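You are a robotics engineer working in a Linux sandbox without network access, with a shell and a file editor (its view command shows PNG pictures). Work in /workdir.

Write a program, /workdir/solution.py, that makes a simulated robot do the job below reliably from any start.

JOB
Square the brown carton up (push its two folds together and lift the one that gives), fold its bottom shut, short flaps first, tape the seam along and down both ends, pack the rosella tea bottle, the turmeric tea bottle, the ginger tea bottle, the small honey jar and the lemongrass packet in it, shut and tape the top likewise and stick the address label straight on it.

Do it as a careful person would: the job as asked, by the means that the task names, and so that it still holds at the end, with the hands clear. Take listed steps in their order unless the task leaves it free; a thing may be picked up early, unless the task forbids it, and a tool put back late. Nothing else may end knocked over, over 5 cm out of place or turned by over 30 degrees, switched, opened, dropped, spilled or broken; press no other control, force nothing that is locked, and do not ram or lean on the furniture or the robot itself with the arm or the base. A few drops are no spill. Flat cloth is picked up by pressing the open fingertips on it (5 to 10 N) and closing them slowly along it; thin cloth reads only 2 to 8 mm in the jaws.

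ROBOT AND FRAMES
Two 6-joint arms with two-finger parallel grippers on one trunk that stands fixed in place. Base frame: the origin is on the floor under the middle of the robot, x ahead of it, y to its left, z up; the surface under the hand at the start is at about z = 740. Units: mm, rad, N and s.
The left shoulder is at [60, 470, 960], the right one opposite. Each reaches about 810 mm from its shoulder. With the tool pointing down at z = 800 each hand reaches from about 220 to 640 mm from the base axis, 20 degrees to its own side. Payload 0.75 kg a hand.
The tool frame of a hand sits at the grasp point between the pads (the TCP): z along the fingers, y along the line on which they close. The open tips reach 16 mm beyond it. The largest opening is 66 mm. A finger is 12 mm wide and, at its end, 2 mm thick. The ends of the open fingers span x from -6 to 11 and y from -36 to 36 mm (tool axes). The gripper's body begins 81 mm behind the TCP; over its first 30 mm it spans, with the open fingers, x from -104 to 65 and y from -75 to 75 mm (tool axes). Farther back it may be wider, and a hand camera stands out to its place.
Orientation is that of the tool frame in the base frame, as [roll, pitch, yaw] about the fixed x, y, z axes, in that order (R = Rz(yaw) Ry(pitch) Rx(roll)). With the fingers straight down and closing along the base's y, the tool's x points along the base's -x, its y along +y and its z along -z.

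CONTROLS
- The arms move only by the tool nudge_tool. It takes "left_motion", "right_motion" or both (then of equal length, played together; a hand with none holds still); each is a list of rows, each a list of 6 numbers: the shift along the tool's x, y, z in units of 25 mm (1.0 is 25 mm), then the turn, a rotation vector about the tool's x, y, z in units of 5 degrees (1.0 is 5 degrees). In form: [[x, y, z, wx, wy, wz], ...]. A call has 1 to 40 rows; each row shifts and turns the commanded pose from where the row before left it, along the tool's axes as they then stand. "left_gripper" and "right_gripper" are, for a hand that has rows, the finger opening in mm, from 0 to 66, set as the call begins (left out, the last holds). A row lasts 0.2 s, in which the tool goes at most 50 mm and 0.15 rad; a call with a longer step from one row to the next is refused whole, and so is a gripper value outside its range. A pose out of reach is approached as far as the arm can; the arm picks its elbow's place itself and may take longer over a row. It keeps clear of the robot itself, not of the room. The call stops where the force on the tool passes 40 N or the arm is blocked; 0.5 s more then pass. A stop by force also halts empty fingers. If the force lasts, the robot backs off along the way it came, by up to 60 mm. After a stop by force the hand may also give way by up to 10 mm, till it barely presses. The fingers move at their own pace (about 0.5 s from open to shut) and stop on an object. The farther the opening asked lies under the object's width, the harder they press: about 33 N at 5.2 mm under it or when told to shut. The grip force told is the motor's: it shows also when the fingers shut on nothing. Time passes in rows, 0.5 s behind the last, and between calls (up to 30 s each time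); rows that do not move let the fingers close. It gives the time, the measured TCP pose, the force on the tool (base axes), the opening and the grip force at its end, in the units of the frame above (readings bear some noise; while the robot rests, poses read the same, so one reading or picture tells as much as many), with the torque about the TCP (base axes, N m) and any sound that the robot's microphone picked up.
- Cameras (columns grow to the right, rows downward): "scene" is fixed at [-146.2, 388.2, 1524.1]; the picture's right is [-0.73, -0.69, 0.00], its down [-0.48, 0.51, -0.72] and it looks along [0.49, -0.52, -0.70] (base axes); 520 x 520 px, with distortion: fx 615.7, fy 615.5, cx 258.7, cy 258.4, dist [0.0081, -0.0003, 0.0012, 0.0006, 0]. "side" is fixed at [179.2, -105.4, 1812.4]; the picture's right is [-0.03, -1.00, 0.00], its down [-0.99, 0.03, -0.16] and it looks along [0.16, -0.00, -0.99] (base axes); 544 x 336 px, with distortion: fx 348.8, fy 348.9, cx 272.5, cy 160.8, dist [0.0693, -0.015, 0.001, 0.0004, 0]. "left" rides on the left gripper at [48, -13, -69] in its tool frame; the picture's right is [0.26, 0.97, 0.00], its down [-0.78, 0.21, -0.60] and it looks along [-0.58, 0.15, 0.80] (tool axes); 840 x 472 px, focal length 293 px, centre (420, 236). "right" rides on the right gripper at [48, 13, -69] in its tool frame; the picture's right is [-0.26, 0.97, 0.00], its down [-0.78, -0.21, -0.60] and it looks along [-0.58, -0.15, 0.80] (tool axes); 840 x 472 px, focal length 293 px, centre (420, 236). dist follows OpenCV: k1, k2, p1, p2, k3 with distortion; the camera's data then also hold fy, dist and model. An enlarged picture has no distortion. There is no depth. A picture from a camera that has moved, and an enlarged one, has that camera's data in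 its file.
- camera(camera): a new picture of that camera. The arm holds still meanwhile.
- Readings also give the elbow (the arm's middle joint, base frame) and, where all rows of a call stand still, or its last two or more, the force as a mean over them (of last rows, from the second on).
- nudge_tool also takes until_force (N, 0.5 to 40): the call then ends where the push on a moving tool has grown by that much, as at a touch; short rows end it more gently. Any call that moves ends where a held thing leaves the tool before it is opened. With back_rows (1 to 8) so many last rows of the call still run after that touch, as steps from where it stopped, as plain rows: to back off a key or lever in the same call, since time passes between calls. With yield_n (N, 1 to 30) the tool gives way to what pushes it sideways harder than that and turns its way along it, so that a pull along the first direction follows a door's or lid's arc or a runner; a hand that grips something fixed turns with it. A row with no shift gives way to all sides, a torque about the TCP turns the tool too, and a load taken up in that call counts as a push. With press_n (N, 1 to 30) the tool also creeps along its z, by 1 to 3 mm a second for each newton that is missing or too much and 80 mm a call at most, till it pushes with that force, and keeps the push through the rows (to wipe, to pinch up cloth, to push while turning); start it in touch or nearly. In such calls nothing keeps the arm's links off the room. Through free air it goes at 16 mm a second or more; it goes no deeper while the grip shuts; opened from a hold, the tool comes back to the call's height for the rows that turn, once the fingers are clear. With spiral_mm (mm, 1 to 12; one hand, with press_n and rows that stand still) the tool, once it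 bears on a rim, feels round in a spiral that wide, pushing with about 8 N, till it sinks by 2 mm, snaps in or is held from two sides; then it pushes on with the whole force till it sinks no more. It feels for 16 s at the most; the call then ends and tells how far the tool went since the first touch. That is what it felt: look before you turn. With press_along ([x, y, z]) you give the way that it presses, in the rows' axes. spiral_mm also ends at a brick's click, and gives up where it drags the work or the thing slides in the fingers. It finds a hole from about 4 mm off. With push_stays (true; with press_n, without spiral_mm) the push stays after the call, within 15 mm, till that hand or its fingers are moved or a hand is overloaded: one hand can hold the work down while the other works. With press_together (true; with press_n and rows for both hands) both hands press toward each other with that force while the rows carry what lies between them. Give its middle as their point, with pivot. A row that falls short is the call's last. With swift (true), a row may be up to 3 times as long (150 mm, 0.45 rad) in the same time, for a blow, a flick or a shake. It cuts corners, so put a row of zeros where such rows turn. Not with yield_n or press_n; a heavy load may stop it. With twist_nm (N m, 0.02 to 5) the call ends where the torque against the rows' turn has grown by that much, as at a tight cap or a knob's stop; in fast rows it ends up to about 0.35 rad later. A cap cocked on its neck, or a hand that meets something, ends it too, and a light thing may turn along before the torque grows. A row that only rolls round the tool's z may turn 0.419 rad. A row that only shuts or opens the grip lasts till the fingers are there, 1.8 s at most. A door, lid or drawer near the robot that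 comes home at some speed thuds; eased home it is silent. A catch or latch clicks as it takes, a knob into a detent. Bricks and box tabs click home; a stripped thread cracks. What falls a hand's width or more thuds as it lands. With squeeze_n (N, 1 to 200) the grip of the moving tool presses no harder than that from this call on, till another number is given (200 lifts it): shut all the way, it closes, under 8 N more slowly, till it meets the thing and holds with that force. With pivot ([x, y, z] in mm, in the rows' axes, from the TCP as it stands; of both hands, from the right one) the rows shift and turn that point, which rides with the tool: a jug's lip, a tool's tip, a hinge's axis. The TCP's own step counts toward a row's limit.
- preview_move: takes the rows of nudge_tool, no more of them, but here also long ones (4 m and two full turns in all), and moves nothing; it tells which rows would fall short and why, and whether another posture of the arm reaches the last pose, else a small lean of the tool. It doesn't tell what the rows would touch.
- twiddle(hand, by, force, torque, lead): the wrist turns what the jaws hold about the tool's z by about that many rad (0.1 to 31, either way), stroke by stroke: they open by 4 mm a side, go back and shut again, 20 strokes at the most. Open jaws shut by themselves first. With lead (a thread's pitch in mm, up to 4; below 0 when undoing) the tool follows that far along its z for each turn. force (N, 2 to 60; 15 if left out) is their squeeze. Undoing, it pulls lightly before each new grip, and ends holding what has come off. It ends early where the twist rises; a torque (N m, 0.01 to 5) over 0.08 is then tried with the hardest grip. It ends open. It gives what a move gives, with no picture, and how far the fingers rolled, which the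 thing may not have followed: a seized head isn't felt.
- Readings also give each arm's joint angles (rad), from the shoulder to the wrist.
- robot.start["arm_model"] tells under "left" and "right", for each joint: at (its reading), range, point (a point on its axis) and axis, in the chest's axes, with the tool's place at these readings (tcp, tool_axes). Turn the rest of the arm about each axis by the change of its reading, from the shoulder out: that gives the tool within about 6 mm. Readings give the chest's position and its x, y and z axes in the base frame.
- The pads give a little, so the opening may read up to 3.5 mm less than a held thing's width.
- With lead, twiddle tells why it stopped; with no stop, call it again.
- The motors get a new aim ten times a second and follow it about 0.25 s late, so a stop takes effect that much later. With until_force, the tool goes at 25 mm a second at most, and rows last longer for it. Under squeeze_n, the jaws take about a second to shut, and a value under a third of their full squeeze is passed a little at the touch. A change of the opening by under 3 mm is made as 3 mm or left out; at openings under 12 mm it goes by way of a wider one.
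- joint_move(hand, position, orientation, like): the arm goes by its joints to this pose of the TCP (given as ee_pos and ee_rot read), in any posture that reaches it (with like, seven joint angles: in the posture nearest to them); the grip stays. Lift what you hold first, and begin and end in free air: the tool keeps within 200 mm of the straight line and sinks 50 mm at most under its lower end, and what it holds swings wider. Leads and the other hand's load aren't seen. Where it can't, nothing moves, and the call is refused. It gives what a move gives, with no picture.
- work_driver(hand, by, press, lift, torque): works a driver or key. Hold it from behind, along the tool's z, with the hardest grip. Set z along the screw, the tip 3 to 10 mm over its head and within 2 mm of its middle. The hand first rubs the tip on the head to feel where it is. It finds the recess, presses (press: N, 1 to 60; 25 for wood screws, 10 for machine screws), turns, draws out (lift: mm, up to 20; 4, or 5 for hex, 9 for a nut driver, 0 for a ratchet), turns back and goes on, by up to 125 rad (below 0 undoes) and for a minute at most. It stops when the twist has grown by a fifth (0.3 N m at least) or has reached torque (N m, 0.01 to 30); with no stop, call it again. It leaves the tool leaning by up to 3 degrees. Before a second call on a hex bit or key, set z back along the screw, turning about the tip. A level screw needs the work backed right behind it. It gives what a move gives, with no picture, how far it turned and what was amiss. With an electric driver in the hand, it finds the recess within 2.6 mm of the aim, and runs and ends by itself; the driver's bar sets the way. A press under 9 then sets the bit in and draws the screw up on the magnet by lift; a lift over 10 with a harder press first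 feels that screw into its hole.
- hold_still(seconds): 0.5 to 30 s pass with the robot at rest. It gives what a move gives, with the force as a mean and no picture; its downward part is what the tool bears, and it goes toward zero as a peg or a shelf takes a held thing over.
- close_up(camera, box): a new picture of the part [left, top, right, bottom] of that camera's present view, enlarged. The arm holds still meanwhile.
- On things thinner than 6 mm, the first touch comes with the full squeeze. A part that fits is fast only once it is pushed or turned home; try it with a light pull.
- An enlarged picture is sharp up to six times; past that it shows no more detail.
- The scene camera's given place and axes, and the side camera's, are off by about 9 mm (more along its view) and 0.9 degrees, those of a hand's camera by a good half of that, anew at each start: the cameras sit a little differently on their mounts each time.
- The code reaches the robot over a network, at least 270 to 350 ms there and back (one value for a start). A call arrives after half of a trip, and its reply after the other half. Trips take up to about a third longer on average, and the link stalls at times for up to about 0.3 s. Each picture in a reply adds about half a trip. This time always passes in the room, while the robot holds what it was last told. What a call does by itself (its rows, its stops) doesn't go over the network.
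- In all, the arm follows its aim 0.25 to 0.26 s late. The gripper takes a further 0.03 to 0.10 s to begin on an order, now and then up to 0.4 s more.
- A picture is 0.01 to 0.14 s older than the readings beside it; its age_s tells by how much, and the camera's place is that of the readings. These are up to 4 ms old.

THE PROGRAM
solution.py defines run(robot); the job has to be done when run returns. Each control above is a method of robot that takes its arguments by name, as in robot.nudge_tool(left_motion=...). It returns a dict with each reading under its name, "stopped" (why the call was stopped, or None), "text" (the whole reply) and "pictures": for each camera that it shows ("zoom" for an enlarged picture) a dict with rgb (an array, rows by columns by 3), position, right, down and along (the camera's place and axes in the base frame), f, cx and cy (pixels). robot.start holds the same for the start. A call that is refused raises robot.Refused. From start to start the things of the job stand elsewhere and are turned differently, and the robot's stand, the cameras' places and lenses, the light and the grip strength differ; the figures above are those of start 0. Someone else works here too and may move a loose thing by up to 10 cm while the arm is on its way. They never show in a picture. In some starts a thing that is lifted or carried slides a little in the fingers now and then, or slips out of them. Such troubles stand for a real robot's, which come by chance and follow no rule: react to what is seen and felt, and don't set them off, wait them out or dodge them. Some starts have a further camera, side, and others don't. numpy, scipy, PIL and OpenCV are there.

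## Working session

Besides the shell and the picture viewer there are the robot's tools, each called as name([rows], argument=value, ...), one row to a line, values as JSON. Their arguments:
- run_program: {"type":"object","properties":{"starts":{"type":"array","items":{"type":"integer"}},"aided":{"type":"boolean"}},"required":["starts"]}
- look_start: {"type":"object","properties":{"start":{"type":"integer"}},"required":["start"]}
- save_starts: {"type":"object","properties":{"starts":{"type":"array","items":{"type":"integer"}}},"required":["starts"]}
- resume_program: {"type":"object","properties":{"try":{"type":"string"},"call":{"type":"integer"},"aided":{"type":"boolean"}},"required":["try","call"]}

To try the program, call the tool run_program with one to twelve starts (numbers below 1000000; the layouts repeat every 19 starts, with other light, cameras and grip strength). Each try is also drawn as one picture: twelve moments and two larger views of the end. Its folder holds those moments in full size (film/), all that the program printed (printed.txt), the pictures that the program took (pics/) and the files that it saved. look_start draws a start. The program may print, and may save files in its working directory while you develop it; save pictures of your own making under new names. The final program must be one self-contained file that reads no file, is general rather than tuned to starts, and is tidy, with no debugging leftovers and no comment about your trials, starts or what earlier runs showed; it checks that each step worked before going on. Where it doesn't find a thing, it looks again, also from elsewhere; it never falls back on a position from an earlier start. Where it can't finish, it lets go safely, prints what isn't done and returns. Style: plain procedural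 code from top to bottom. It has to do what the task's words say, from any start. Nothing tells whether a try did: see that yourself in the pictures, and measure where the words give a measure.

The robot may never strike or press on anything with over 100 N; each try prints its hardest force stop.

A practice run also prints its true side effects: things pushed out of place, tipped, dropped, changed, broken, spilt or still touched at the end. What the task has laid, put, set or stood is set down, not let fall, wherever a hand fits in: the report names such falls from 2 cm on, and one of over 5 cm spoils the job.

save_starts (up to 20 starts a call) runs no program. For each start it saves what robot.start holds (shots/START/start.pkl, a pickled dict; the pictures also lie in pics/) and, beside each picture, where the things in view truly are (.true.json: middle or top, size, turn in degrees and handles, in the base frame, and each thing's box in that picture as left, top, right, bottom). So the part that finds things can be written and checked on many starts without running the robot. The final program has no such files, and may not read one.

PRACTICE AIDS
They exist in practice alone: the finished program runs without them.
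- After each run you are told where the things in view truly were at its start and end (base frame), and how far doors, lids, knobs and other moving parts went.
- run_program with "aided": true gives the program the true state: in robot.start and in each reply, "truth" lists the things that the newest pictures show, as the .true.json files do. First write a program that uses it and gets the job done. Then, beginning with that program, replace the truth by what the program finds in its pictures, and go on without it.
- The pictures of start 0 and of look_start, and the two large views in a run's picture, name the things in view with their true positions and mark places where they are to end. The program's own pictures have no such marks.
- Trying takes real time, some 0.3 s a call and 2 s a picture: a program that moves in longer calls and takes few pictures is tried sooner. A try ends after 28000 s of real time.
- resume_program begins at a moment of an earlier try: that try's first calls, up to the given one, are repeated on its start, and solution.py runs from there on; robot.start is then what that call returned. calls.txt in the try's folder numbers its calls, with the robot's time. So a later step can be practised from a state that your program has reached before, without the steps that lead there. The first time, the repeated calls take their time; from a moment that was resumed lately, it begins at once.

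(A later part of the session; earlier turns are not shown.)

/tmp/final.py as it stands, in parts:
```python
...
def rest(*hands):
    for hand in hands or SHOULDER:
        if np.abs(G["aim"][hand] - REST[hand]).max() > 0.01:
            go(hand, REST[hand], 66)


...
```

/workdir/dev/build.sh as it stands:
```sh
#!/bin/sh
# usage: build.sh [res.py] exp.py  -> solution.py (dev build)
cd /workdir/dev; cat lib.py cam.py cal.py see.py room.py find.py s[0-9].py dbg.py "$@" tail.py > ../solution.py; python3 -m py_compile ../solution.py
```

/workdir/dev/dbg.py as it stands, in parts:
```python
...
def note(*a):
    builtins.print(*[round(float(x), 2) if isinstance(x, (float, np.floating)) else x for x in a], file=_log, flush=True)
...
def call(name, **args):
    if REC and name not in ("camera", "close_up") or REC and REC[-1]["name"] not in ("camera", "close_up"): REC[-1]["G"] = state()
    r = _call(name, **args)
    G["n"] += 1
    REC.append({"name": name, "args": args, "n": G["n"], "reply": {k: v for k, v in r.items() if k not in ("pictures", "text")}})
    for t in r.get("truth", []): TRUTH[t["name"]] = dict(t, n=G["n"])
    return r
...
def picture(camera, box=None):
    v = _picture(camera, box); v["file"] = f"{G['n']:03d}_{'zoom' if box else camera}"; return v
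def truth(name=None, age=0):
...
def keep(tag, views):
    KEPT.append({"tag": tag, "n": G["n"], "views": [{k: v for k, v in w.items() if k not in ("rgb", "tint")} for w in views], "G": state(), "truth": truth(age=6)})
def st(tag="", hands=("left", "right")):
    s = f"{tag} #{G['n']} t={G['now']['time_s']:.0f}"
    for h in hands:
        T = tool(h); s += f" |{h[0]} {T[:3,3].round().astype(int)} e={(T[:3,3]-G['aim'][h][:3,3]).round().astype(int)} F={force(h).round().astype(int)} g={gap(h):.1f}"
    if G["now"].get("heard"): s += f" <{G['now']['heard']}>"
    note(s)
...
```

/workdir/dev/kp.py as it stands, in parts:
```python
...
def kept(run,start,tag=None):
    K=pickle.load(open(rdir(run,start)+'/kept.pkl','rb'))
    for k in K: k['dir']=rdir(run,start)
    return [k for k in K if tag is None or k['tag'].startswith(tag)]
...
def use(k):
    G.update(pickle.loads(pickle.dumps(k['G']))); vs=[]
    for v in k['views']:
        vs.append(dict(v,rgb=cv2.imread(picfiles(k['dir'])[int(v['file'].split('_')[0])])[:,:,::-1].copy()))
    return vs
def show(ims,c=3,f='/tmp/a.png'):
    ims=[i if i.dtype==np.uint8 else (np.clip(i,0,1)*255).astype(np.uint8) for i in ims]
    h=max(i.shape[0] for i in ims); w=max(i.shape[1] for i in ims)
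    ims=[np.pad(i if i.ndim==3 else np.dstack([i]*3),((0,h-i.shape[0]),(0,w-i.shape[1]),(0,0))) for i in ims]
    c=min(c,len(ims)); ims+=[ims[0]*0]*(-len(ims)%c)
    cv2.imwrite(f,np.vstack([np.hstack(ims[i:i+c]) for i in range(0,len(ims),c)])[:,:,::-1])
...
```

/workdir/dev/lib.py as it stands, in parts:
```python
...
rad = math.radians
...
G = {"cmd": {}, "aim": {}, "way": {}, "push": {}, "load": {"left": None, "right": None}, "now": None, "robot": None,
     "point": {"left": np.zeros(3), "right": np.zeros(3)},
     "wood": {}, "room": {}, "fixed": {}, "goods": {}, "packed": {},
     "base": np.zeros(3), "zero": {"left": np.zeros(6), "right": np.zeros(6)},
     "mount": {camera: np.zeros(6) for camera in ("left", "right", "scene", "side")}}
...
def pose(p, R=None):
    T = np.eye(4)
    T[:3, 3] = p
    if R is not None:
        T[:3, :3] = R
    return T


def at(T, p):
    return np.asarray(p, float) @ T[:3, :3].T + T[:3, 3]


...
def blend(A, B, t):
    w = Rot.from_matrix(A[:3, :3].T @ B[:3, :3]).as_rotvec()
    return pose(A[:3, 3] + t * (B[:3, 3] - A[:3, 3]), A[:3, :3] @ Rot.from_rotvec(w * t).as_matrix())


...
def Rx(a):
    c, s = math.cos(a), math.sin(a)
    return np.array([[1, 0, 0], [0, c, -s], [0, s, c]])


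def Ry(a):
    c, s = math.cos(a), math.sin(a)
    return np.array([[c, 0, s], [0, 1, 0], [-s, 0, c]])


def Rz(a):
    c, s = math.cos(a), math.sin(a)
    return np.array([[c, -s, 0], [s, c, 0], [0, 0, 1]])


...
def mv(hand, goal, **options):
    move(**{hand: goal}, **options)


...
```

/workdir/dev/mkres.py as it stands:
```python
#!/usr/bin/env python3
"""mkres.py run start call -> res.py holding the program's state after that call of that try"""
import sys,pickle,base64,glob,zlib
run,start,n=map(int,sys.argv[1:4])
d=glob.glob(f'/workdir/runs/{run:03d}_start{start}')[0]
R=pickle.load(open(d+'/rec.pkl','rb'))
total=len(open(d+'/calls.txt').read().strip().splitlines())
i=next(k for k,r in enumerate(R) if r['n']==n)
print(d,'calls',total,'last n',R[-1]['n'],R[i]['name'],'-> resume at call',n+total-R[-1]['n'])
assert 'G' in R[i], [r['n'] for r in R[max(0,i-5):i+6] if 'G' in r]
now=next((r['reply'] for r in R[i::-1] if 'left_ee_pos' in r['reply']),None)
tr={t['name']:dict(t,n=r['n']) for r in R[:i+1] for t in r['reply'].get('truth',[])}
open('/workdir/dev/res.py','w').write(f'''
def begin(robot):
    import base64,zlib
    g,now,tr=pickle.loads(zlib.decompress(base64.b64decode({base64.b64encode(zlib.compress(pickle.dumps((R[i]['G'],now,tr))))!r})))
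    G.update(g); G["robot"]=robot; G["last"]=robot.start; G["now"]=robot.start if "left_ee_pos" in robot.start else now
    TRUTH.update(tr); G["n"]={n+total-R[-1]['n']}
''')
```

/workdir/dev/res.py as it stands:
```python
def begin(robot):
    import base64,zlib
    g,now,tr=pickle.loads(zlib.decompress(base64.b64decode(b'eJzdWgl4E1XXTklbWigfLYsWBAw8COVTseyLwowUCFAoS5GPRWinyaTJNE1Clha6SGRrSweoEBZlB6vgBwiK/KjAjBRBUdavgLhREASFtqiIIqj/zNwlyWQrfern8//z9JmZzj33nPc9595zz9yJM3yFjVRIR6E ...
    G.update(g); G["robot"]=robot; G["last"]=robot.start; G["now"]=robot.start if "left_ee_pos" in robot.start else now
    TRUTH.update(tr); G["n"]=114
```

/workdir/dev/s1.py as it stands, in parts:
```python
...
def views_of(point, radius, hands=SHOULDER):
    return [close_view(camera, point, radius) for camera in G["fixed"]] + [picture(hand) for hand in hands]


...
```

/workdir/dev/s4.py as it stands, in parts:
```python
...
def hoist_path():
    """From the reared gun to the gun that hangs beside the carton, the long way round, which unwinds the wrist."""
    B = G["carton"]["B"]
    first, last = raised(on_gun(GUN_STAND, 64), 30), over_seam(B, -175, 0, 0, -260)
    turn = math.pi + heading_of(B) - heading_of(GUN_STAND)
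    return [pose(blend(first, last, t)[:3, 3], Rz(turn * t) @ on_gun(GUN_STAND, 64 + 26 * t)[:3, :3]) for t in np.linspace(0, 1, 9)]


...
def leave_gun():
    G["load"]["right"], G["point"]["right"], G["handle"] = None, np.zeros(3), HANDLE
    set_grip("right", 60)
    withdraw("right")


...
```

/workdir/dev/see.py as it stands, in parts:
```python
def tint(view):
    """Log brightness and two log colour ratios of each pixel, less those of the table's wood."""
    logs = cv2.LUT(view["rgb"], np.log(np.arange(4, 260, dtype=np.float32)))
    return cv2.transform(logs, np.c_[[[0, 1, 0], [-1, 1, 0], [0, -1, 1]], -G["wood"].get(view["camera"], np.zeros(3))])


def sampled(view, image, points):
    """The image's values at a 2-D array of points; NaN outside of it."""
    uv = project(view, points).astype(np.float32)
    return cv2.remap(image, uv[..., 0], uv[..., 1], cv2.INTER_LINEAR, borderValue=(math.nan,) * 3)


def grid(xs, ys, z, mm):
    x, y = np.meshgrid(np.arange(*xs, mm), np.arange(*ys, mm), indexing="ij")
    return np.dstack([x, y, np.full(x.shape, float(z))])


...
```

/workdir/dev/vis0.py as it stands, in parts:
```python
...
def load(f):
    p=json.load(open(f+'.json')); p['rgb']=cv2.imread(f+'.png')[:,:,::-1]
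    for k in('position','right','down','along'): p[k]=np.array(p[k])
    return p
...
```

View /tmp/a.png

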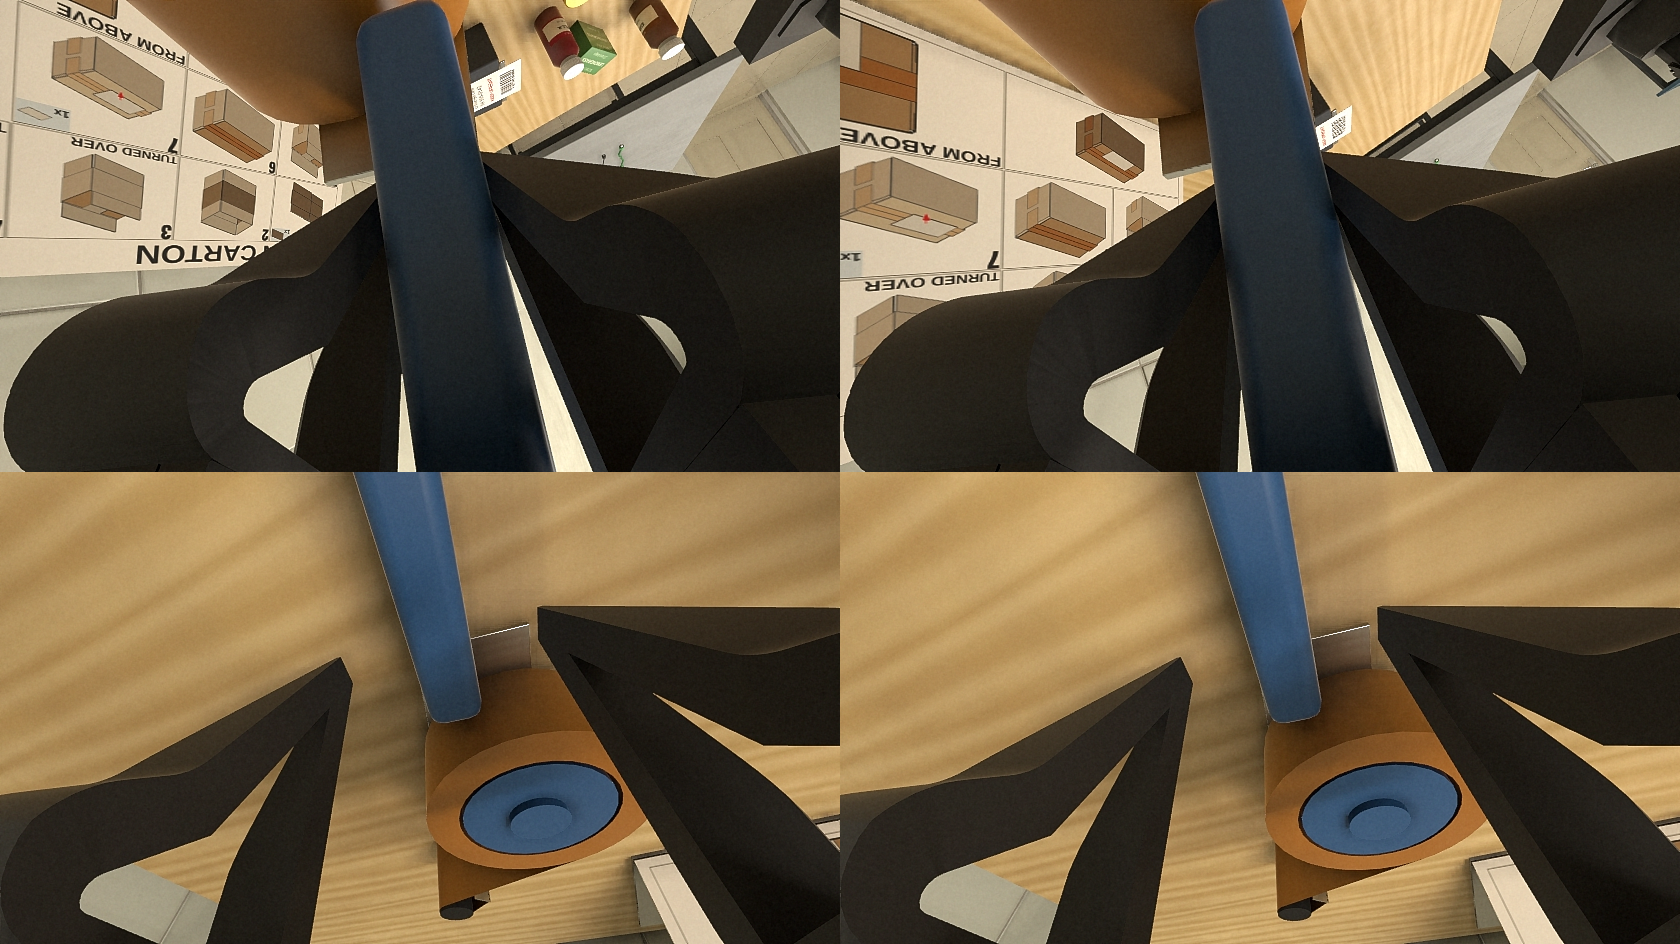

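run_program(starts=[109], aided=true)

```text
start 109: the program ran to its end; ended at 2012 s after 1080 calls; force stops 0; side effects: none; picture: runs/094_start109/film.png
truly, at the start (base frame, mm): brown carton middle [363.0, -75.0, 742.0], turned -90.0 degrees; rosella tea bottle middle [421.0, 278.0, 795.0], turned 113.0 degrees; brown carton inside top [303.0, -75.0, 818.0], turned -90.0 degrees; turmeric tea bottle middle [247.0, 180.0, 795.0], turned -92.0 degrees; ginger tea bottle middle [251.0, 255.0, 795.0], turned -106.0 degrees; small honey jar middle [316.0, 140.0, 772.0], turned 88.0 degrees; lemongrass packet middle [334.0, 259.0, 770.0], turned 87.0 degrees; address label middle [478.0, 175.0, 815.0], turned -90.0 degrees; brown carton left bottom flap middle [263.0, -40.0, 748.0], turned to 0.0 degrees (shut 90.0, open 0.0); brown carton front bottom flap middle [259.0, -75.0, 742.0], turned to 0.0 degrees (shut 90.0, open 0.0); brown carton left wall middle [363.0, -40.0, 748.0], turned to 2.0 degrees (shut 90.0, open 0.0); brown carton back bottom flap middle [259.0, -225.0, 751.0], turned to 0.0 degrees (shut 90.0, open 0.0); brown carton left top flap middle [463.0, -40.0, 748.0], turned to 0.0 degrees (shut 90.0, open 0.0); brown carton back wall middle [363.0, -225.0, 751.0], turned to 178.0 degrees (shut 90.0, open 0.0); brown carton front top flap middle [467.0, -75.0, 742.0], turned to 0.0 degrees (shut 90.0, open 0.0); brown carton right bottom flap middle [263.0, -260.0, 744.0], turned to -0.0 degrees (shut 90.0, open 0.0)
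truly, at the end (base frame, mm): brown carton middle [312.0, -231.0, 807.0], turned 157.0 degrees; rosella tea bottle middle [335.0, -208.0, 799.0], turned -67.0 degrees; brown carton inside top [343.0, -161.0, 748.0], turned 157.0 degrees; turmeric tea bottle middle [344.0, -103.0, 799.0], turned -71.0 degrees; ginger tea bottle middle [323.0, -156.0, 799.0], turned -122.0 degrees; small honey jar middle [372.0, -140.0, 778.0], turned 87.0 degrees; lemongrass packet middle [294.0, -103.0, 777.0], turned 65.0 degrees; address label middle [324.0, -190.0, 876.0], turned -114.0 degrees; blue tape gun middle [367.0, -474.0, 769.0], turned 8.0 degrees; brown carton front top flap middle [327.0, -196.0, 873.0], turned to 90.2 degrees (shut 90.0, open 0.0); brown carton left top flap middle [407.0, -190.0, 866.0], turned to 94.2 degrees (shut 90.0, open 0.0); brown carton left wall middle [442.0, -204.0, 807.0], turned to 87.4 degrees (shut 90.0, open 0.0); label feeder middle [504.0, 175.0, 777.0], turned -90.0 degrees; brown carton back top flap middle [352.0, -123.0, 873.0], turned to 90.2 degrees (shut 90.0, open 0.0); brown carton right top flap middle [273.0, -129.0, 869.0], turned to 89.9 degrees (shut 90.0, open 0.0); brown carton front bottom flap middle [327.0, -196.0, 742.0], turned to 90.0 degrees (shut 90.0, open 0.0)
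truly, parts that move: brown carton left bottom flap turns from 90 (shut) to 0 (open) degrees: 0 at the start, 0 to 160.3 on the way, 89.7 at the end; brown carton front bottom flap turns from 90 (shut) to 0 (open) degrees: 0 at the start, 0 to 90.4 on the way, 90 at the end; brown carton left wall turns from 90 (shut) to 0 (open) degrees: 2 at the start, 2 to 135 on the way, 87.4 at the end; brown carton back bottom flap turns from 90 (shut) to 0 (open) degrees: 0 at the start, -10.2 to 90.5 on the way, 90 at the end; brown carton left top flap turns from 90 (shut) to 0 (open) degrees: 0 at the start, 0 to 166.2 on the way, 94.2 at the end; brown carton back wall turns from 90 (shut) to 0 (open) degrees: 178 at the start, 45 to 178 on the way, 92.6 at the end; brown carton front top flap turns from 90 (shut) to 0 (open) degrees: 0 at the start, -68.7 to 90.3 on the way, 90.2 at the end; brown carton right bottom flap turns from 90 (shut) to 0 (open) degrees: -0 at the start, -0 to 167 on the way, 89.7 at the end
The carton is packed, taped and labelled.
```

```bash
cd /workdir/dev; ./lg 094 109 4 4 | cut -c1-220
```

```text
## 094_start109
== 4 taping the bottom 310 603
handle 0.97 [-4.3 -1.3]
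gun gripped #318 t=622 |r [323 -497 764] e=[0 0 1] F=[0 0 2] g=21.8
gauge [1.3 5.3 1.4 -0.2] 0.56
 gun off: centre [1.2 -1.1 -1.8] roller [0.3 -3.5 -1.4]
hold #333 t=654 |l [324 -146 963] e=[1 -2 1] F=[3 -8 26] g=65.9
 C=[326 -231 881] -22.8/90 bb=90 fb=90 lb=93 lw=87 rb=96 rw=87
gauge [0.2 0.6 1.2 -0.] 0.54
 gun off: centre [1.6 0.5 -0.2] roller [0.9 -1.6 0.3]
roll #338 [-124 -51 -21] [0 0] fk [-2 -126 -50] true [-4 -128 -50] g 21.8
roll #339 [-124 -51 -21] [8 0] fk [3 -105 -45] rip true [1 -129 -58] g 23.4
roll #340 [-124 -29 -21] [8 0] fk [5 -105 -25] rip true [5 -130 -39] g 23.4
roll #341 [-124 -7 -21] [8 0] fk [5 -105 0] rip true [2 -128 -13] g 23.4
roll #342 [-118 34 0] [0 0] fk [0 -118 35] true [16 -123 33] g 21.8
gauge [4.9 2.7 2.4 0.5] 0.62
 gun off: centre [1.7 -0.1 0.9] roller [0.5 -3.4 0.5]
roll #346 [-101 13 0] [0 0] fk [0 -100 14] true [-1 -104 13] g 21.8
roll #347 [-101 14 0] [1 -8] fk [-1 -99 13] true [-2 -102 13] g 21.8
roll #348 [-101 13 0] [1 -8] fk [-2 -97 12] rip true [-3 -100 13] g 21.8
roll #349 [-80 12 0] [1 -8] fk [-1 -78 12] rip true [-1 -80 13] g 21.8
roll #350 [-48 12 0] [1 -8] fk [-2 -47 12] rip true [-2 -48 12] g 21.8
hold #355 t=696 |l [390 -107 964] e=[1 2 0] F=[-3 5 14] g=0.0
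 C=[326 -232 881] -22.8/90 bb=90 fb=90 lb=93 lw=87 rb=96 rw=87
roll #356 [-10 12 0] [1 -8] fk [0 -7 12] rip true [0 -9 12] g 21.8
roll #357 [30 12 0] [1 -8] fk [1 30 12] rip true [-1 28 12] g 21.8
roll #358 [70 12 0] [1 -8] fk [-2 71 12] rip true [-4 71 12] g 21.8
roll #359 [100 12 0] [1 -8] fk [-2 101 12] rip true [-3 100 12] g 21.8
roll #360 [116 12 0] [1 -8] fk [-2 115 8] true [-2 116 9] g 21.8
roll #362 [138 18 60] [0 0] fk [-3 140 19] true [-4 139 19] g 21.8
gauge [-0.5 1.1 -3.5 -0.9] 0.6
 gun off: centre [1. -1.4 -2.2] roller [-0.1 -4.3 -2.]
roll #366 [140 0 60] [0 0] fk [-2 142 0] true [-4 141 3] g 21.8
roll #367 [124 -15 60] [0 0] fk [-2 127 -17] true [-5 125 -14] g 21.8
roll #368 [124 -15 60] [-8 0] fk [-4 113 -9] rip true [-9 125 -22] g 23.4
roll #369 [124 -33 60] [-8 0] fk [-4 111 -24] rip true [-10 125 -40] g 23.7
roll #370 [124 -53 60] [-8 0] fk [-5 111 -45] true [-13 124 -61] g 23.7
roll #371 [124 -53 60] [-9.5 0.] fk [-4 110 -45] true [-12 125 -62] g 23.7
roll #372 [124 -53 60] [-11. 0.] fk [-3 110 -45] true [-12 125 -62] g 24.0
roll #373 [124 -53 48] [-6.5 0.] fk [-4 106 -46] true [-14 124 -59] g 24.0
roll #374 [124 -53 40] [-6.5 0.] fk [-2 107 -46] snap true [-11 127 -57] g 24.0
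gauge [5.3 1.6 1.4 -2.5] 0.47
 gun off: centre [1.7 -1.3 -1.8] roller [0.9 -3.4 -1.5]
gun turned by 0
gun 0.78 0.77 (372,-472,9)
carton 0.44 #405 (360,-162,67) shear 2 flaps [81 58 90 87] | off [6.7 -1.2 0.5] yaw 0.1 th 87 [90.5, 90.3, 92.7, 95.9]
carton 0.45 #405 (359,-162,67) shear -5 flaps [70 57 97 116] | off [-3.1 2.7 0.5] yaw 0.3 th 87 [90.5, 90.3, 92.7, 95.9]
taped [1.0, 1.0, 1.0]
```

```bash
cd /workdir/dev; sed -n 314,323p ../runs/094_start109/calls.txt; ./mkres.py 94 109 320; cat > e46.py <<'EOF'


def gun_now(tag=""):
    call("hold_still", seconds=1.5); picture("side"); t = truth("blue tape gun", 3)
    note(tag, t and {k: v for k, v in t.items() if k not in ("box", "handles")})
def run(robot):
    begin(robot); G["step"] = 4
    path = hoist_path()
    mv("right", [path[0], blend(path[0], path[1], 0.2)], step=18)
    st("up", ["right"]); gun_now()
    with contextlib.suppress(Trouble):
        mv("right", blend(path[0], path[1], 0.99), step=18, grip=25)
    st("dropped", ["right"]); gun_now()
    leave_gun(); gun_now()
    rest("right")
    keep("tape gun", [picture("right")] + views_of(G["gun"][:3, 3], 280, ()))
EOF
./build.sh res.py e46.py && echo ok; sed -n '/^def true_gun/,/^def audit_roller/p' dbg.py; sed -n '/^def views_of/,/^def /p' *.py | head -30; grep -n "^LOOKOUTS" -A3 s1.py
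```

```text
314 614.5 s joint_move
315 616.4 s nudge_tool
316 616.6 s camera
317 619.3 s nudge_tool
318 621.5 s nudge_tool
319 624.1 s nudge_tool
320 629.5 s nudge_tool
321 638.4 s nudge_tool
322 639.6 s nudge_tool
323 639.9 s close_up
/workdir/runs/094_start109 calls 1080 last n 1080 nudge_tool -> resume at call 320
ok
def true_gun(age):
    g = truth("tape gun", age)
    if not g: return None
    d = unit(g["centre"] - at(G.get("frame", np.eye(4)), g["handles"][0])); z = unit(np.cross(d, -tool("right")[:3, 1]))
    return pose(g["centre"], np.column_stack([d, np.cross(z, d), z]) @ Rz(-math.atan2(17, 103.4)))
def audit_gun(K):
    T = true_gun(4)
    if T is not None: note("     gun off: centre", at(inv(T), K[:3, 3]), "roller", at(inv(T) @ K, ROLLER) - ROLLER)
def audit_roller(station, push, heard):
def views_of(point, radius, hands=SHOULDER):
    return [close_view(camera, point, radius) for camera in G["fixed"]] + [picture(hand) for hand in hands]


def calibrate():
def views_of(*a, **k): return []
def keep(*a): pass
21:LOOKOUTS = [("left", pose([330, 130, 1080], down(rad(-50), rad(-10)))), ("right", pose([330, -170, 1130], down(rad(50), rad(10)))),
22-            ("left", pose([400, 300, 1040], down(rad(-20), rad(-15)))), ("right", pose([400, -600, 1020], down(rad(80), rad(-10))))]
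23-
24-
```

resume_program(try="094_start109", call=320, aided=true)

```text
start 109: the program ran to its end; ended at 654 s after 16 calls; force stops 0; side effects: none; picture: runs/095_start109/film.png
truly, at the start (base frame, mm): brown carton middle [363.0, -75.0, 742.0], turned -90.0 degrees; rosella tea bottle middle [421.0, 278.0, 795.0], turned 113.0 degrees; brown carton inside top [303.0, -75.0, 818.0], turned -90.0 degrees; turmeric tea bottle middle [247.0, 180.0, 795.0], turned -92.0 degrees; ginger tea bottle middle [251.0, 255.0, 795.0], turned -106.0 degrees; small honey jar middle [316.0, 140.0, 772.0], turned 88.0 degrees; lemongrass packet middle [334.0, 259.0, 770.0], turned 87.0 degrees; address label middle [478.0, 175.0, 815.0], turned -90.0 degrees; brown carton left bottom flap middle [263.0, -40.0, 748.0], turned to 0.0 degrees (shut 90.0, open 0.0); brown carton front bottom flap middle [259.0, -75.0, 742.0], turned to 0.0 degrees (shut 90.0, open 0.0); brown carton left wall middle [363.0, -40.0, 748.0], turned to 2.0 degrees (shut 90.0, open 0.0); brown carton back bottom flap middle [259.0, -225.0, 751.0], turned to 0.0 degrees (shut 90.0, open 0.0); brown carton left top flap middle [463.0, -40.0, 748.0], turned to 0.0 degrees (shut 90.0, open 0.0); brown carton back wall middle [363.0, -225.0, 751.0], turned to 178.0 degrees (shut 90.0, open 0.0); brown carton front top flap middle [467.0, -75.0, 742.0], turned to 0.0 degrees (shut 90.0, open 0.0); brown carton right bottom flap middle [263.0, -260.0, 744.0], turned to -0.0 degrees (shut 90.0, open 0.0)
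truly, at the end (base frame, mm): brown carton middle [322.0, -230.0, 881.0], turned -23.0 degrees; rosella tea bottle middle [421.0, 278.0, 795.0], turned 113.0 degrees; brown carton inside top [352.0, -159.0, 941.0], turned -23.0 degrees; turmeric tea bottle middle [247.0, 180.0, 795.0], turned -92.0 degrees; ginger tea bottle middle [251.0, 255.0, 795.0], turned -106.0 degrees; small honey jar middle [362.0, 151.0, 772.0], turned 86.0 degrees; lemongrass packet middle [334.0, 259.0, 770.0], turned 87.0 degrees; address label middle [478.0, 175.0, 815.0], turned -90.0 degrees; brown carton front bottom flap middle [333.0, -204.0, 973.0], turned to 46.4 degrees (shut 90.0, open 0.0); brown carton right bottom flap middle [423.0, -187.0, 939.0], turned to 95.9 degrees (shut 90.0, open 0.0); blue tape gun middle [383.0, -369.0, 767.0], turned -24.0 degrees; brown carton right wall middle [458.0, -203.0, 881.0], turned to 87.4 degrees (shut 90.0, open 0.0); brown carton back bottom flap middle [377.0, -116.0, 973.0], turned to 46.6 degrees (shut 90.0, open 0.0); brown carton left bottom flap middle [286.0, -133.0, 941.0], turned to 92.7 degrees (shut 90.0, open 0.0); brown carton front top flap middle [322.0, -229.0, 778.0], turned to 0.4 degrees (shut 90.0, open 0.0); label feeder middle [504.0, 175.0, 777.0], turned -90.0 degrees
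truly, parts that move: brown carton left bottom flap turns from 90 (shut) to 0 (open) degrees: 0 at the start, 0 to 160.3 on the way, 92.7 at the end; brown carton front bottom flap turns from 90 (shut) to 0 (open) degrees: 0 at the start, 0 to 90.4 on the way, 46.4 at the end; brown carton left wall turns from 90 (shut) to 0 (open) degrees: 2 at the start, 2 to 135 on the way, 87.4 at the end; brown carton back bottom flap turns from 90 (shut) to 0 (open) degrees: 0 at the start, -10.2 to 90.5 on the way, 46.6 at the end; brown carton left top flap turns from 90 (shut) to 0 (open) degrees: 0 at the start, 0 to 0 on the way, -0 at the end; brown carton back wall turns from 90 (shut) to 0 (open) degrees: 178 at the start, 45 to 178 on the way, 92.6 at the end; brown carton front top flap turns from 90 (shut) to 0 (open) degrees: 0 at the start, 0 to 1.4 on the way, 0.4 at the end; brown carton right bottom flap turns from 90 (shut) to 0 (open) degrees: -0 at the start, -0 to 167 on the way, 95.9 at the end
```

```bash
cd /workdir/dev; ./lg 095 109 | cut -c1-420; python3 - <<'EOF'
import cv2,numpy as np
d='/workdir/runs/093_start109/pics/'
ims=[cv2.imread(d+n+'.png') for n in ('392_right','393_zoom','394_zoom','402_right','409_right')]
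ims=[cv2.resize(i,(int(i.shape[1]*330/i.shape[0]),330)) for i in ims]
a,b=np.hstack(ims[:3]),np.hstack(ims[3:]); w=max(a.shape[1],b.shape[1])
cv2.imwrite('/tmp/a.png',np.vstack([np.pad(x,((0,0),(0,w-x.shape[1]),(0,0))) for x in (a,b)]))
EOF
```

```text
## 095_start109
up #321 t=631 |r [458 -490 982] e=[-1 -1 7] F=[1 0 -7] g=21.8
 {'name': 'blue tape gun', 'centre': array([485.2, -466.2, 928.]), 'size': [307.0, 125.0, 58.0], 'yaw': 16.2, 'tilt': 66, 'foot_top_z': [776.0, 1081.0], 'n': 323}
dropped #324 t=635 |r [458 -486 995] e=[0 2 3] F=[12 0 -1] g=25.9
 {'name': 'blue tape gun', 'centre': array([469.2, -476.3, 880.]), 'size': [307.0, 125.0, 58.0], 'yaw': 20.2, 'tilt': 73, 'foot_top_z': [715.0, 1044.0], 'n': 326}
 {'name': 'blue tape gun', 'centre': array([387.9, -373.5, 767.]), 'size': [307.0, 125.0, 58.0], 'yaw': -23.8, 'tilt': 174, 'foot_top_z': [725.0, 810.0], 'n': 330}
END 336 652 MB 88
```

View /tmp/a.png

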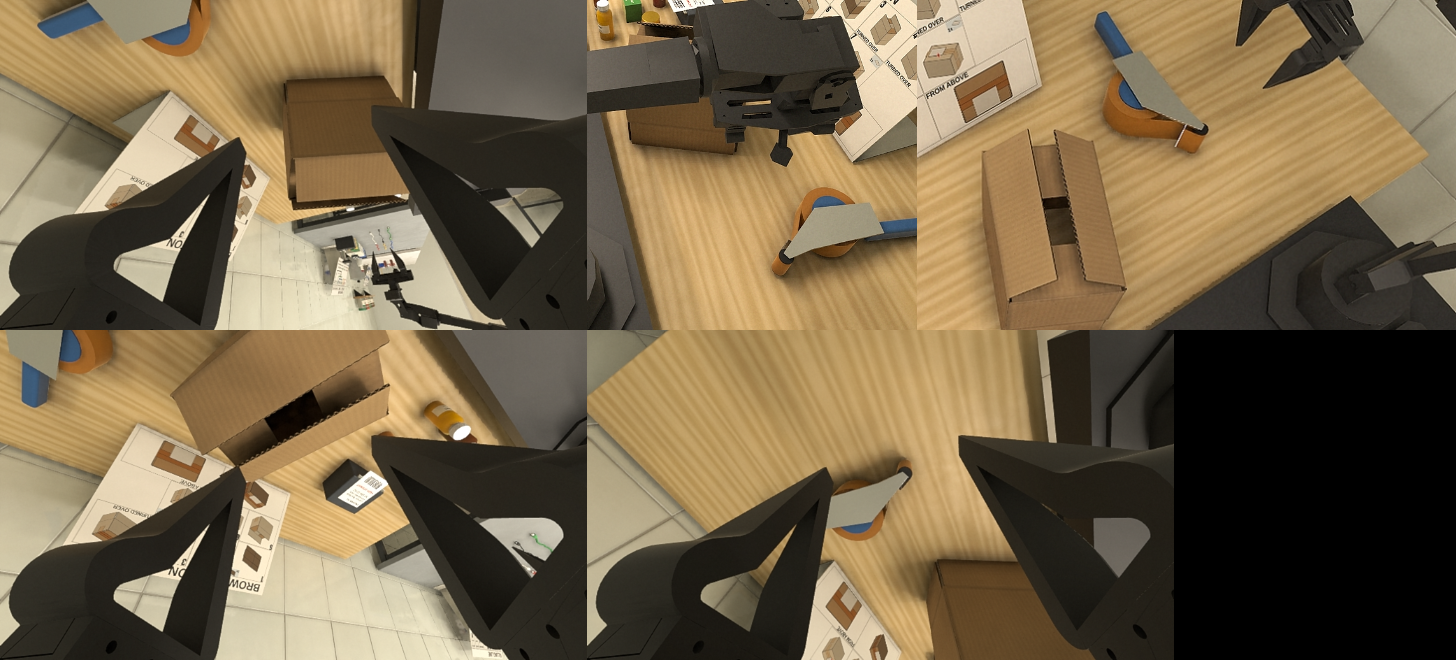

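```bash
cd /workdir/dev; sed -n 1,62p see.py; sed -n '/^def room_for/,/^def /p;/^def carried/,/^def /p;/^def obstacles/,/^def /p;/^def furnish/,/^def /p;/^def solid/,/^def /p' room.py; sed -n '/^def nudged/,/^def /p;/^def heading_of/,/^def /p' see.py find.py room.py; python3 - <<'EOF'
import pickle
k=pickle.load(open('/workdir/runs/095_start109/kept.pkl','rb'))[-1]; print(k['truth']['blue tape gun'], k['G']['frame'].round(3))
EOF
```

```text
def tint(view):
    """Log brightness and two log colour ratios of each pixel, less those of the table's wood."""
    logs = cv2.LUT(view["rgb"], np.log(np.arange(4, 260, dtype=np.float32)))
    return cv2.transform(logs, np.c_[[[0, 1, 0], [-1, 1, 0], [0, -1, 1]], -G["wood"].get(view["camera"], np.zeros(3))])


def sampled(view, image, points):
    """The image's values at a 2-D array of points; NaN outside of it."""
    uv = project(view, points).astype(np.float32)
    return cv2.remap(image, uv[..., 0], uv[..., 1], cv2.INTER_LINEAR, borderValue=(math.nan,) * 3)


def grid(xs, ys, z, mm):
    x, y = np.meshgrid(np.arange(*xs, mm), np.arange(*ys, mm), indexing="ij")
    return np.dstack([x, y, np.full(x.shape, float(z))])


def learn_wood(views):
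    points, found = grid((280, 700), (-500, 330), TABLE, 10), {}
    for view in views:
        c = sampled(view, tint(view), points)
        found.setdefault(view["camera"], []).append(c[c[..., 0] > 4.3])
    G["wood"] = {camera: np.median(np.vstack(c), 0) for camera, c in found.items()}


def ramp(value, none, full):
    return np.clip((value - none) / (full - none), 0, 1)


COLOURS = {
    "wood": lambda l, a, b: ramp(np.hypot(a + 0.02, b), 0.16, 0.08) * ramp(l, -0.8, -0.6),
    "shade": lambda l, a, b: ramp(l, 0.1, -0.7),
    "white": lambda l, a, b: ramp(l, -0.1, 0.15) * ramp(b, 0.12, 0.22) * ramp(a, 0.36, 0.28),
    "gold": lambda l, a, b: ramp(b, -0.15, -0.4) * ramp(a, -0.4, -0.25) * ramp(a, 0.25, 0.15),
    "green": lambda l, a, b: ramp(a - 0.5 * np.maximum(b, 0), 0.1, 0.25) * ramp(b, 0.4, 0.3),
    "blue": lambda l, a, b: ramp(b, 0.42, 0.55) * ramp(a, 0.25, 0.35),
}


def is_robot(c):
    return (c[..., 0] < -0.55) & (np.hypot(c[..., 1] - 0.15, c[..., 2] - 0.35) < 0.25)


def chart(views, colour, points):
    """How much the points of a level plane show that colour, over all views in which no arm hides them."""
    total, weights = 0, 1e-4
    for view in views:
        c = sampled(view, tint(view), points)
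        ray = view["T"][:3, 3] - points
        weight = np.isfinite(c[..., 0]) * np.where(is_robot(c), 0.1, 1) * ray[..., 2] ** 2 / (ray ** 2).sum(-1)
        total, weights = total + weight * COLOURS[colour](*np.nan_to_num(c).transpose(2, 0, 1)), weights + weight
    return (total / weights).astype(np.float32)


def filled(views, points, panels=()):
    """How likely points lie in a thing, which is so where no view shows the table's wood behind them."""
    full = np.ones(points.shape[:2], np.float32)
    for view in views:
        wood = COLOURS["wood"](*np.nan_to_num(sampled(view, tint(view), points), nan=9).transpose(2, 0, 1))
        full *= 1 - 0.75 * wood * ~hidden(view["T"][:3, 3], points.reshape(-1, 3), panels).reshape(full.shape)
def solid(T, xs, ys, zs, radius=0):
    """A box in a frame, grown by a radius."""
    low, high = np.array([xs, ys, zs], float).T
    return inv(T @ pose((low + high) / 2)), (high - low) / 2, radius


def furnish(near, far):
def furnish(near, far):
    """The table, the board behind it and the robot's own stand as obstacles."""
    world, wide = np.eye(4), (-2000, 2000)
    G["room"]["table"] = [solid(world, (near, 2000), wide, (0, TABLE))]
    G["room"]["board"] = [solid(pose([far, 0, TABLE], Ry(rad(12))), (0, 300), (-480, 120), (0, 420))]
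    G["room"]["stand"] = [solid(world, (-500, 172), wide, (0, 834))] + [solid(pose(p), (0, 0), (0, 0), (-130, -20), 88) for p in SHOULDER.values()]


def hand_balls(hand, opening):
def carried(T, balls):
    return np.c_[at(T, balls[:, :3]), balls[:, 3]]


def arm_balls(hand, q, opening):
def obstacles(*without):
    return [s for name, solids in G["room"].items() if not name.startswith(without) for s in solids]


def posture(hand, T, flip=False):
def room_for(hand, poses, opening, solids, load=None):
    """The least gap that the arm and its load keep at these poses; -1000 if one is out of reach."""
    postures = [posture(hand, T) for T in poses]
    if any(q is None for q in postures) or (len(poses) > 1 and np.abs(np.diff(postures, axis=0)).max() > 2.5):
        return -1000.0
    balls = [arm_balls(hand, q, opening) for q in postures] + ([] if load is None else [carried(T, load) for T in poses])
    return distance(np.vstack(balls), solids)


def route(hand, start, goal):
def nudged(T, x):
    """The frame shifted on the table and turned about the upright (degrees)."""
    return pose(T[:3, 3] + [x[0], x[1], 0], Rz(rad(x[2]) if len(x) > 2 else 0) @ T[:3, :3])


def hidden(eye, points, panels):
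def heading_of(T):
    return math.atan2(T[1, 0], T[0, 0])


def wrapped(angle, period=2 * math.pi):
{'name': 'blue tape gun', 'centre': array([ 387.9, -370.5,  768. ]), 'size': [307.0, 125.0, 58.0], 'yaw': -23.8, 'tilt': 174, 'foot_top_z': [725.0, 810.0], 'handles': [[305.0, -315.0, 761.0]], 'n': 336} [[ 1.000e+00 -3.000e-03  0.000e+00  3.758e+00]
 [ 3.000e-03  1.000e+00  0.000e+00 -2.737e+00]
 [ 0.000e+00  0.000e+00  1.000e+00  0.000e+00]
 [ 0.000e+00  0.000e+00  0.000e+00  1.000e+00]]
```

```bash
cd /workdir/dev; cat > t22.py <<'EOF'
exec(open('/workdir/dev/kp.py').read())
k=kept(95,109,'tape gun')[-1]; v=use(k); t=k['truth']['blue tape gun']
K=pose(t['centre'],Rz(rad(t['yaw']))@Ry(rad(-3.3))@Rx(math.pi))
ims=[]
for w in v:
    P=grid((-180,180),(-90,90),-29,0.6); im=np.nan_to_num(sampled(w,w['rgb'].astype(np.float32),at(K,P))).astype(np.uint8).transpose(1,0,2).copy()
    for x in range(-150,151,50): cv2.line(im,(int((x+180)/.6),0),(int((x+180)/.6),300),(255,255,255),1)
    for y in (-50,0,50): cv2.line(im,(0,int((y+90)/.6)),(600,int((y+90)/.6)),(255,255,255),1)
    ims.append(im)
    print(w['camera'],[np.round(sampled(w,cv2.blur(tint(w),(3,3)),at(K,[[p]]))[0,0],2).tolist() for p in ((20,-10,-29),(36,55,-23),(-120,-17,-14))])
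show(ims,2)
EOF
python3 t22.py | sed -E 's/([0-9]\.[0-9]{2})[0-9]+/\1/g'; sed -n '/^def block/,/^def sharpest/p' see.py | head -90
```

```text
right [[0.07, 0.15, 0.31], [nan, nan, nan], [-0.20, 0.34, 0.58]]
scene [[0.20, 0.15, 0.25], [-0.12, -0.23, -0.37], [-0.25, 0.47, 0.67]]
side [[-0.18, 0.15, 0.23], [-0.34, -0.25, -0.44], [-0.5, 0.58, 0.73]]
def block(xs, ys, zs):
    return np.array([[x, y, z] for x in xs for y in ys for z in zs], float)


def drum(centre, radius, zs):
    a = np.arange(24) * math.pi / 12
    return np.vstack([np.c_[centre[0] + radius * np.cos(a), centre[1] + radius * np.sin(a), np.full(24, z)] for z in zs])


def nudged(T, x):
    """The frame shifted on the table and turned about the upright (degrees)."""
    return pose(T[:3, 3] + [x[0], x[1], 0], Rz(rad(x[2]) if len(x) > 2 else 0) @ T[:3, :3])


def hidden(eye, points, panels):
    """Which points lie behind one of the panels (rectangles given by their corners)."""
    out = np.zeros(len(points), bool)
    for a, b, c, _ in panels:
        normal = unit(np.cross(b - a, c - a))
        t = ((a - eye) @ normal) / ((points - eye) @ normal + 1e-9)
        hit = eye + t[:, None] * (points - eye) - a
        u, v = hit @ (b - a) / ((b - a) @ (b - a)), hit @ (c - a) / ((c - a) @ (c - a))
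        out |= (t > 0) & ((1 - t) * np.linalg.norm(points - eye, axis=1) > 8) & (np.abs(u - 0.5) < 0.52) & (np.abs(v - 0.5) < 0.52)
    return out


def profiles(view, image, model, x, reach, panels):
    """Edge strength across the outlines of a model's convex parts, and how its numbers shift them (mm)."""
    eye, first, spots = view["T"][:3, 3], 0, []
    for part in model(x):
        d = (part - eye) @ axes(part.mean(0) - eye, (1, 0.1, 0.01))
        hull = cv2.convexHull((d[:, :2] / np.maximum(d[:, 2:], 1)).astype(np.float32), returnPoints=False)[:, 0]
        for a, b in zip(hull, np.roll(hull, -1)):
            n = math.ceil(np.linalg.norm(part[a] - part[b]) / 8)
            spots += [(first + a, first + b, (k + 0.5) / n) for k in range(n)]
        first += len(part)
    a, b, t = np.array(spots).T
    ends = [(c[a.astype(int)], c[b.astype(int)]) for c in (np.vstack(model(x + d)) for d in [0, *np.eye(len(x)) * 0.1])]
    P, *moved = [A + (B - A) * t[:, None] for A, B in ends]
    along = ends[0][1] - ends[0][0]
    along /= np.linalg.norm(along, axis=1, keepdims=True)
    across = np.cross(along, P - eye)
    across /= np.linalg.norm(across, axis=1, keepdims=True)
    lines = P[:, None] + across[:, None] * np.arange(-reach - 2, reach + 2.1, 0.5)[:, None]
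    c = np.mean([sampled(view, image, lines + along[:, None] * s) for s in np.linspace(-3, 3, 7)], 0)
    c = cv2.GaussianBlur(c, (5, 1), 1)
    strength = np.linalg.norm(c[:, 6:-2] - c[:, 2:-6], axis=-1)
    seen = np.isfinite(strength[:, 2 * reach]) & ~hidden(eye, P, panels)
    shifts = np.array([((M - P) * across).sum(1) / 0.1 for M in moved]).T
    return np.nan_to_num(strength / (strength + 0.12))[seen], shifts[seen]


def fit(views, model, spans, panels=None, dark=False):
    """The numbers, within their spans, that lay a model's outlines on the views' edges, and how well (0 to 1)."""
    x, spans, score = np.zeros(len(spans)), np.array(spans, float), 0
    steps = np.stack(np.meshgrid(*[np.linspace(-1, 1, (41, 21, 13, 7, 5)[len(x) - 1])] * len(x)), -1).reshape(-1, len(x))
    images = [tint(view) for view in views]
    for image in [] if dark else images:
        robot = cv2.erode(is_robot(image).astype(np.uint8), np.ones((5, 5), np.uint8))
        image[cv2.dilate(robot, np.ones((11, 11), np.uint8)) > 0] = math.nan
    for share in (1, 0.4, 0.15, 0.06):
        reach = int(4 + 2.5 * share * spans.max())
        found = [profiles(view, image, model, x, reach, panels(x) if panels else []) for view, image in zip(views, images)]
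        strength, shifts = np.vstack([f[0] for f in found]), np.vstack([f[1] for f in found])
        if len(strength) < 10:
            return x, 0
        blur = max(0.3, share * np.abs(shifts * spans).mean(0).max() * (steps[1] - steps[0]).max())
        index = np.clip(np.rint(2 * (shifts @ (steps * spans * share).T + reach)).astype(int), 0, 4 * reach)
        scores = np.take_along_axis(cv2.GaussianBlur(strength, (6 * int(blur) + 3, 1), blur), index, 1).mean(0)
        x, score = x + steps[scores.argmax()] * spans * share, scores.max()
    return x, score


def sharpest(views, point, number=20):
```

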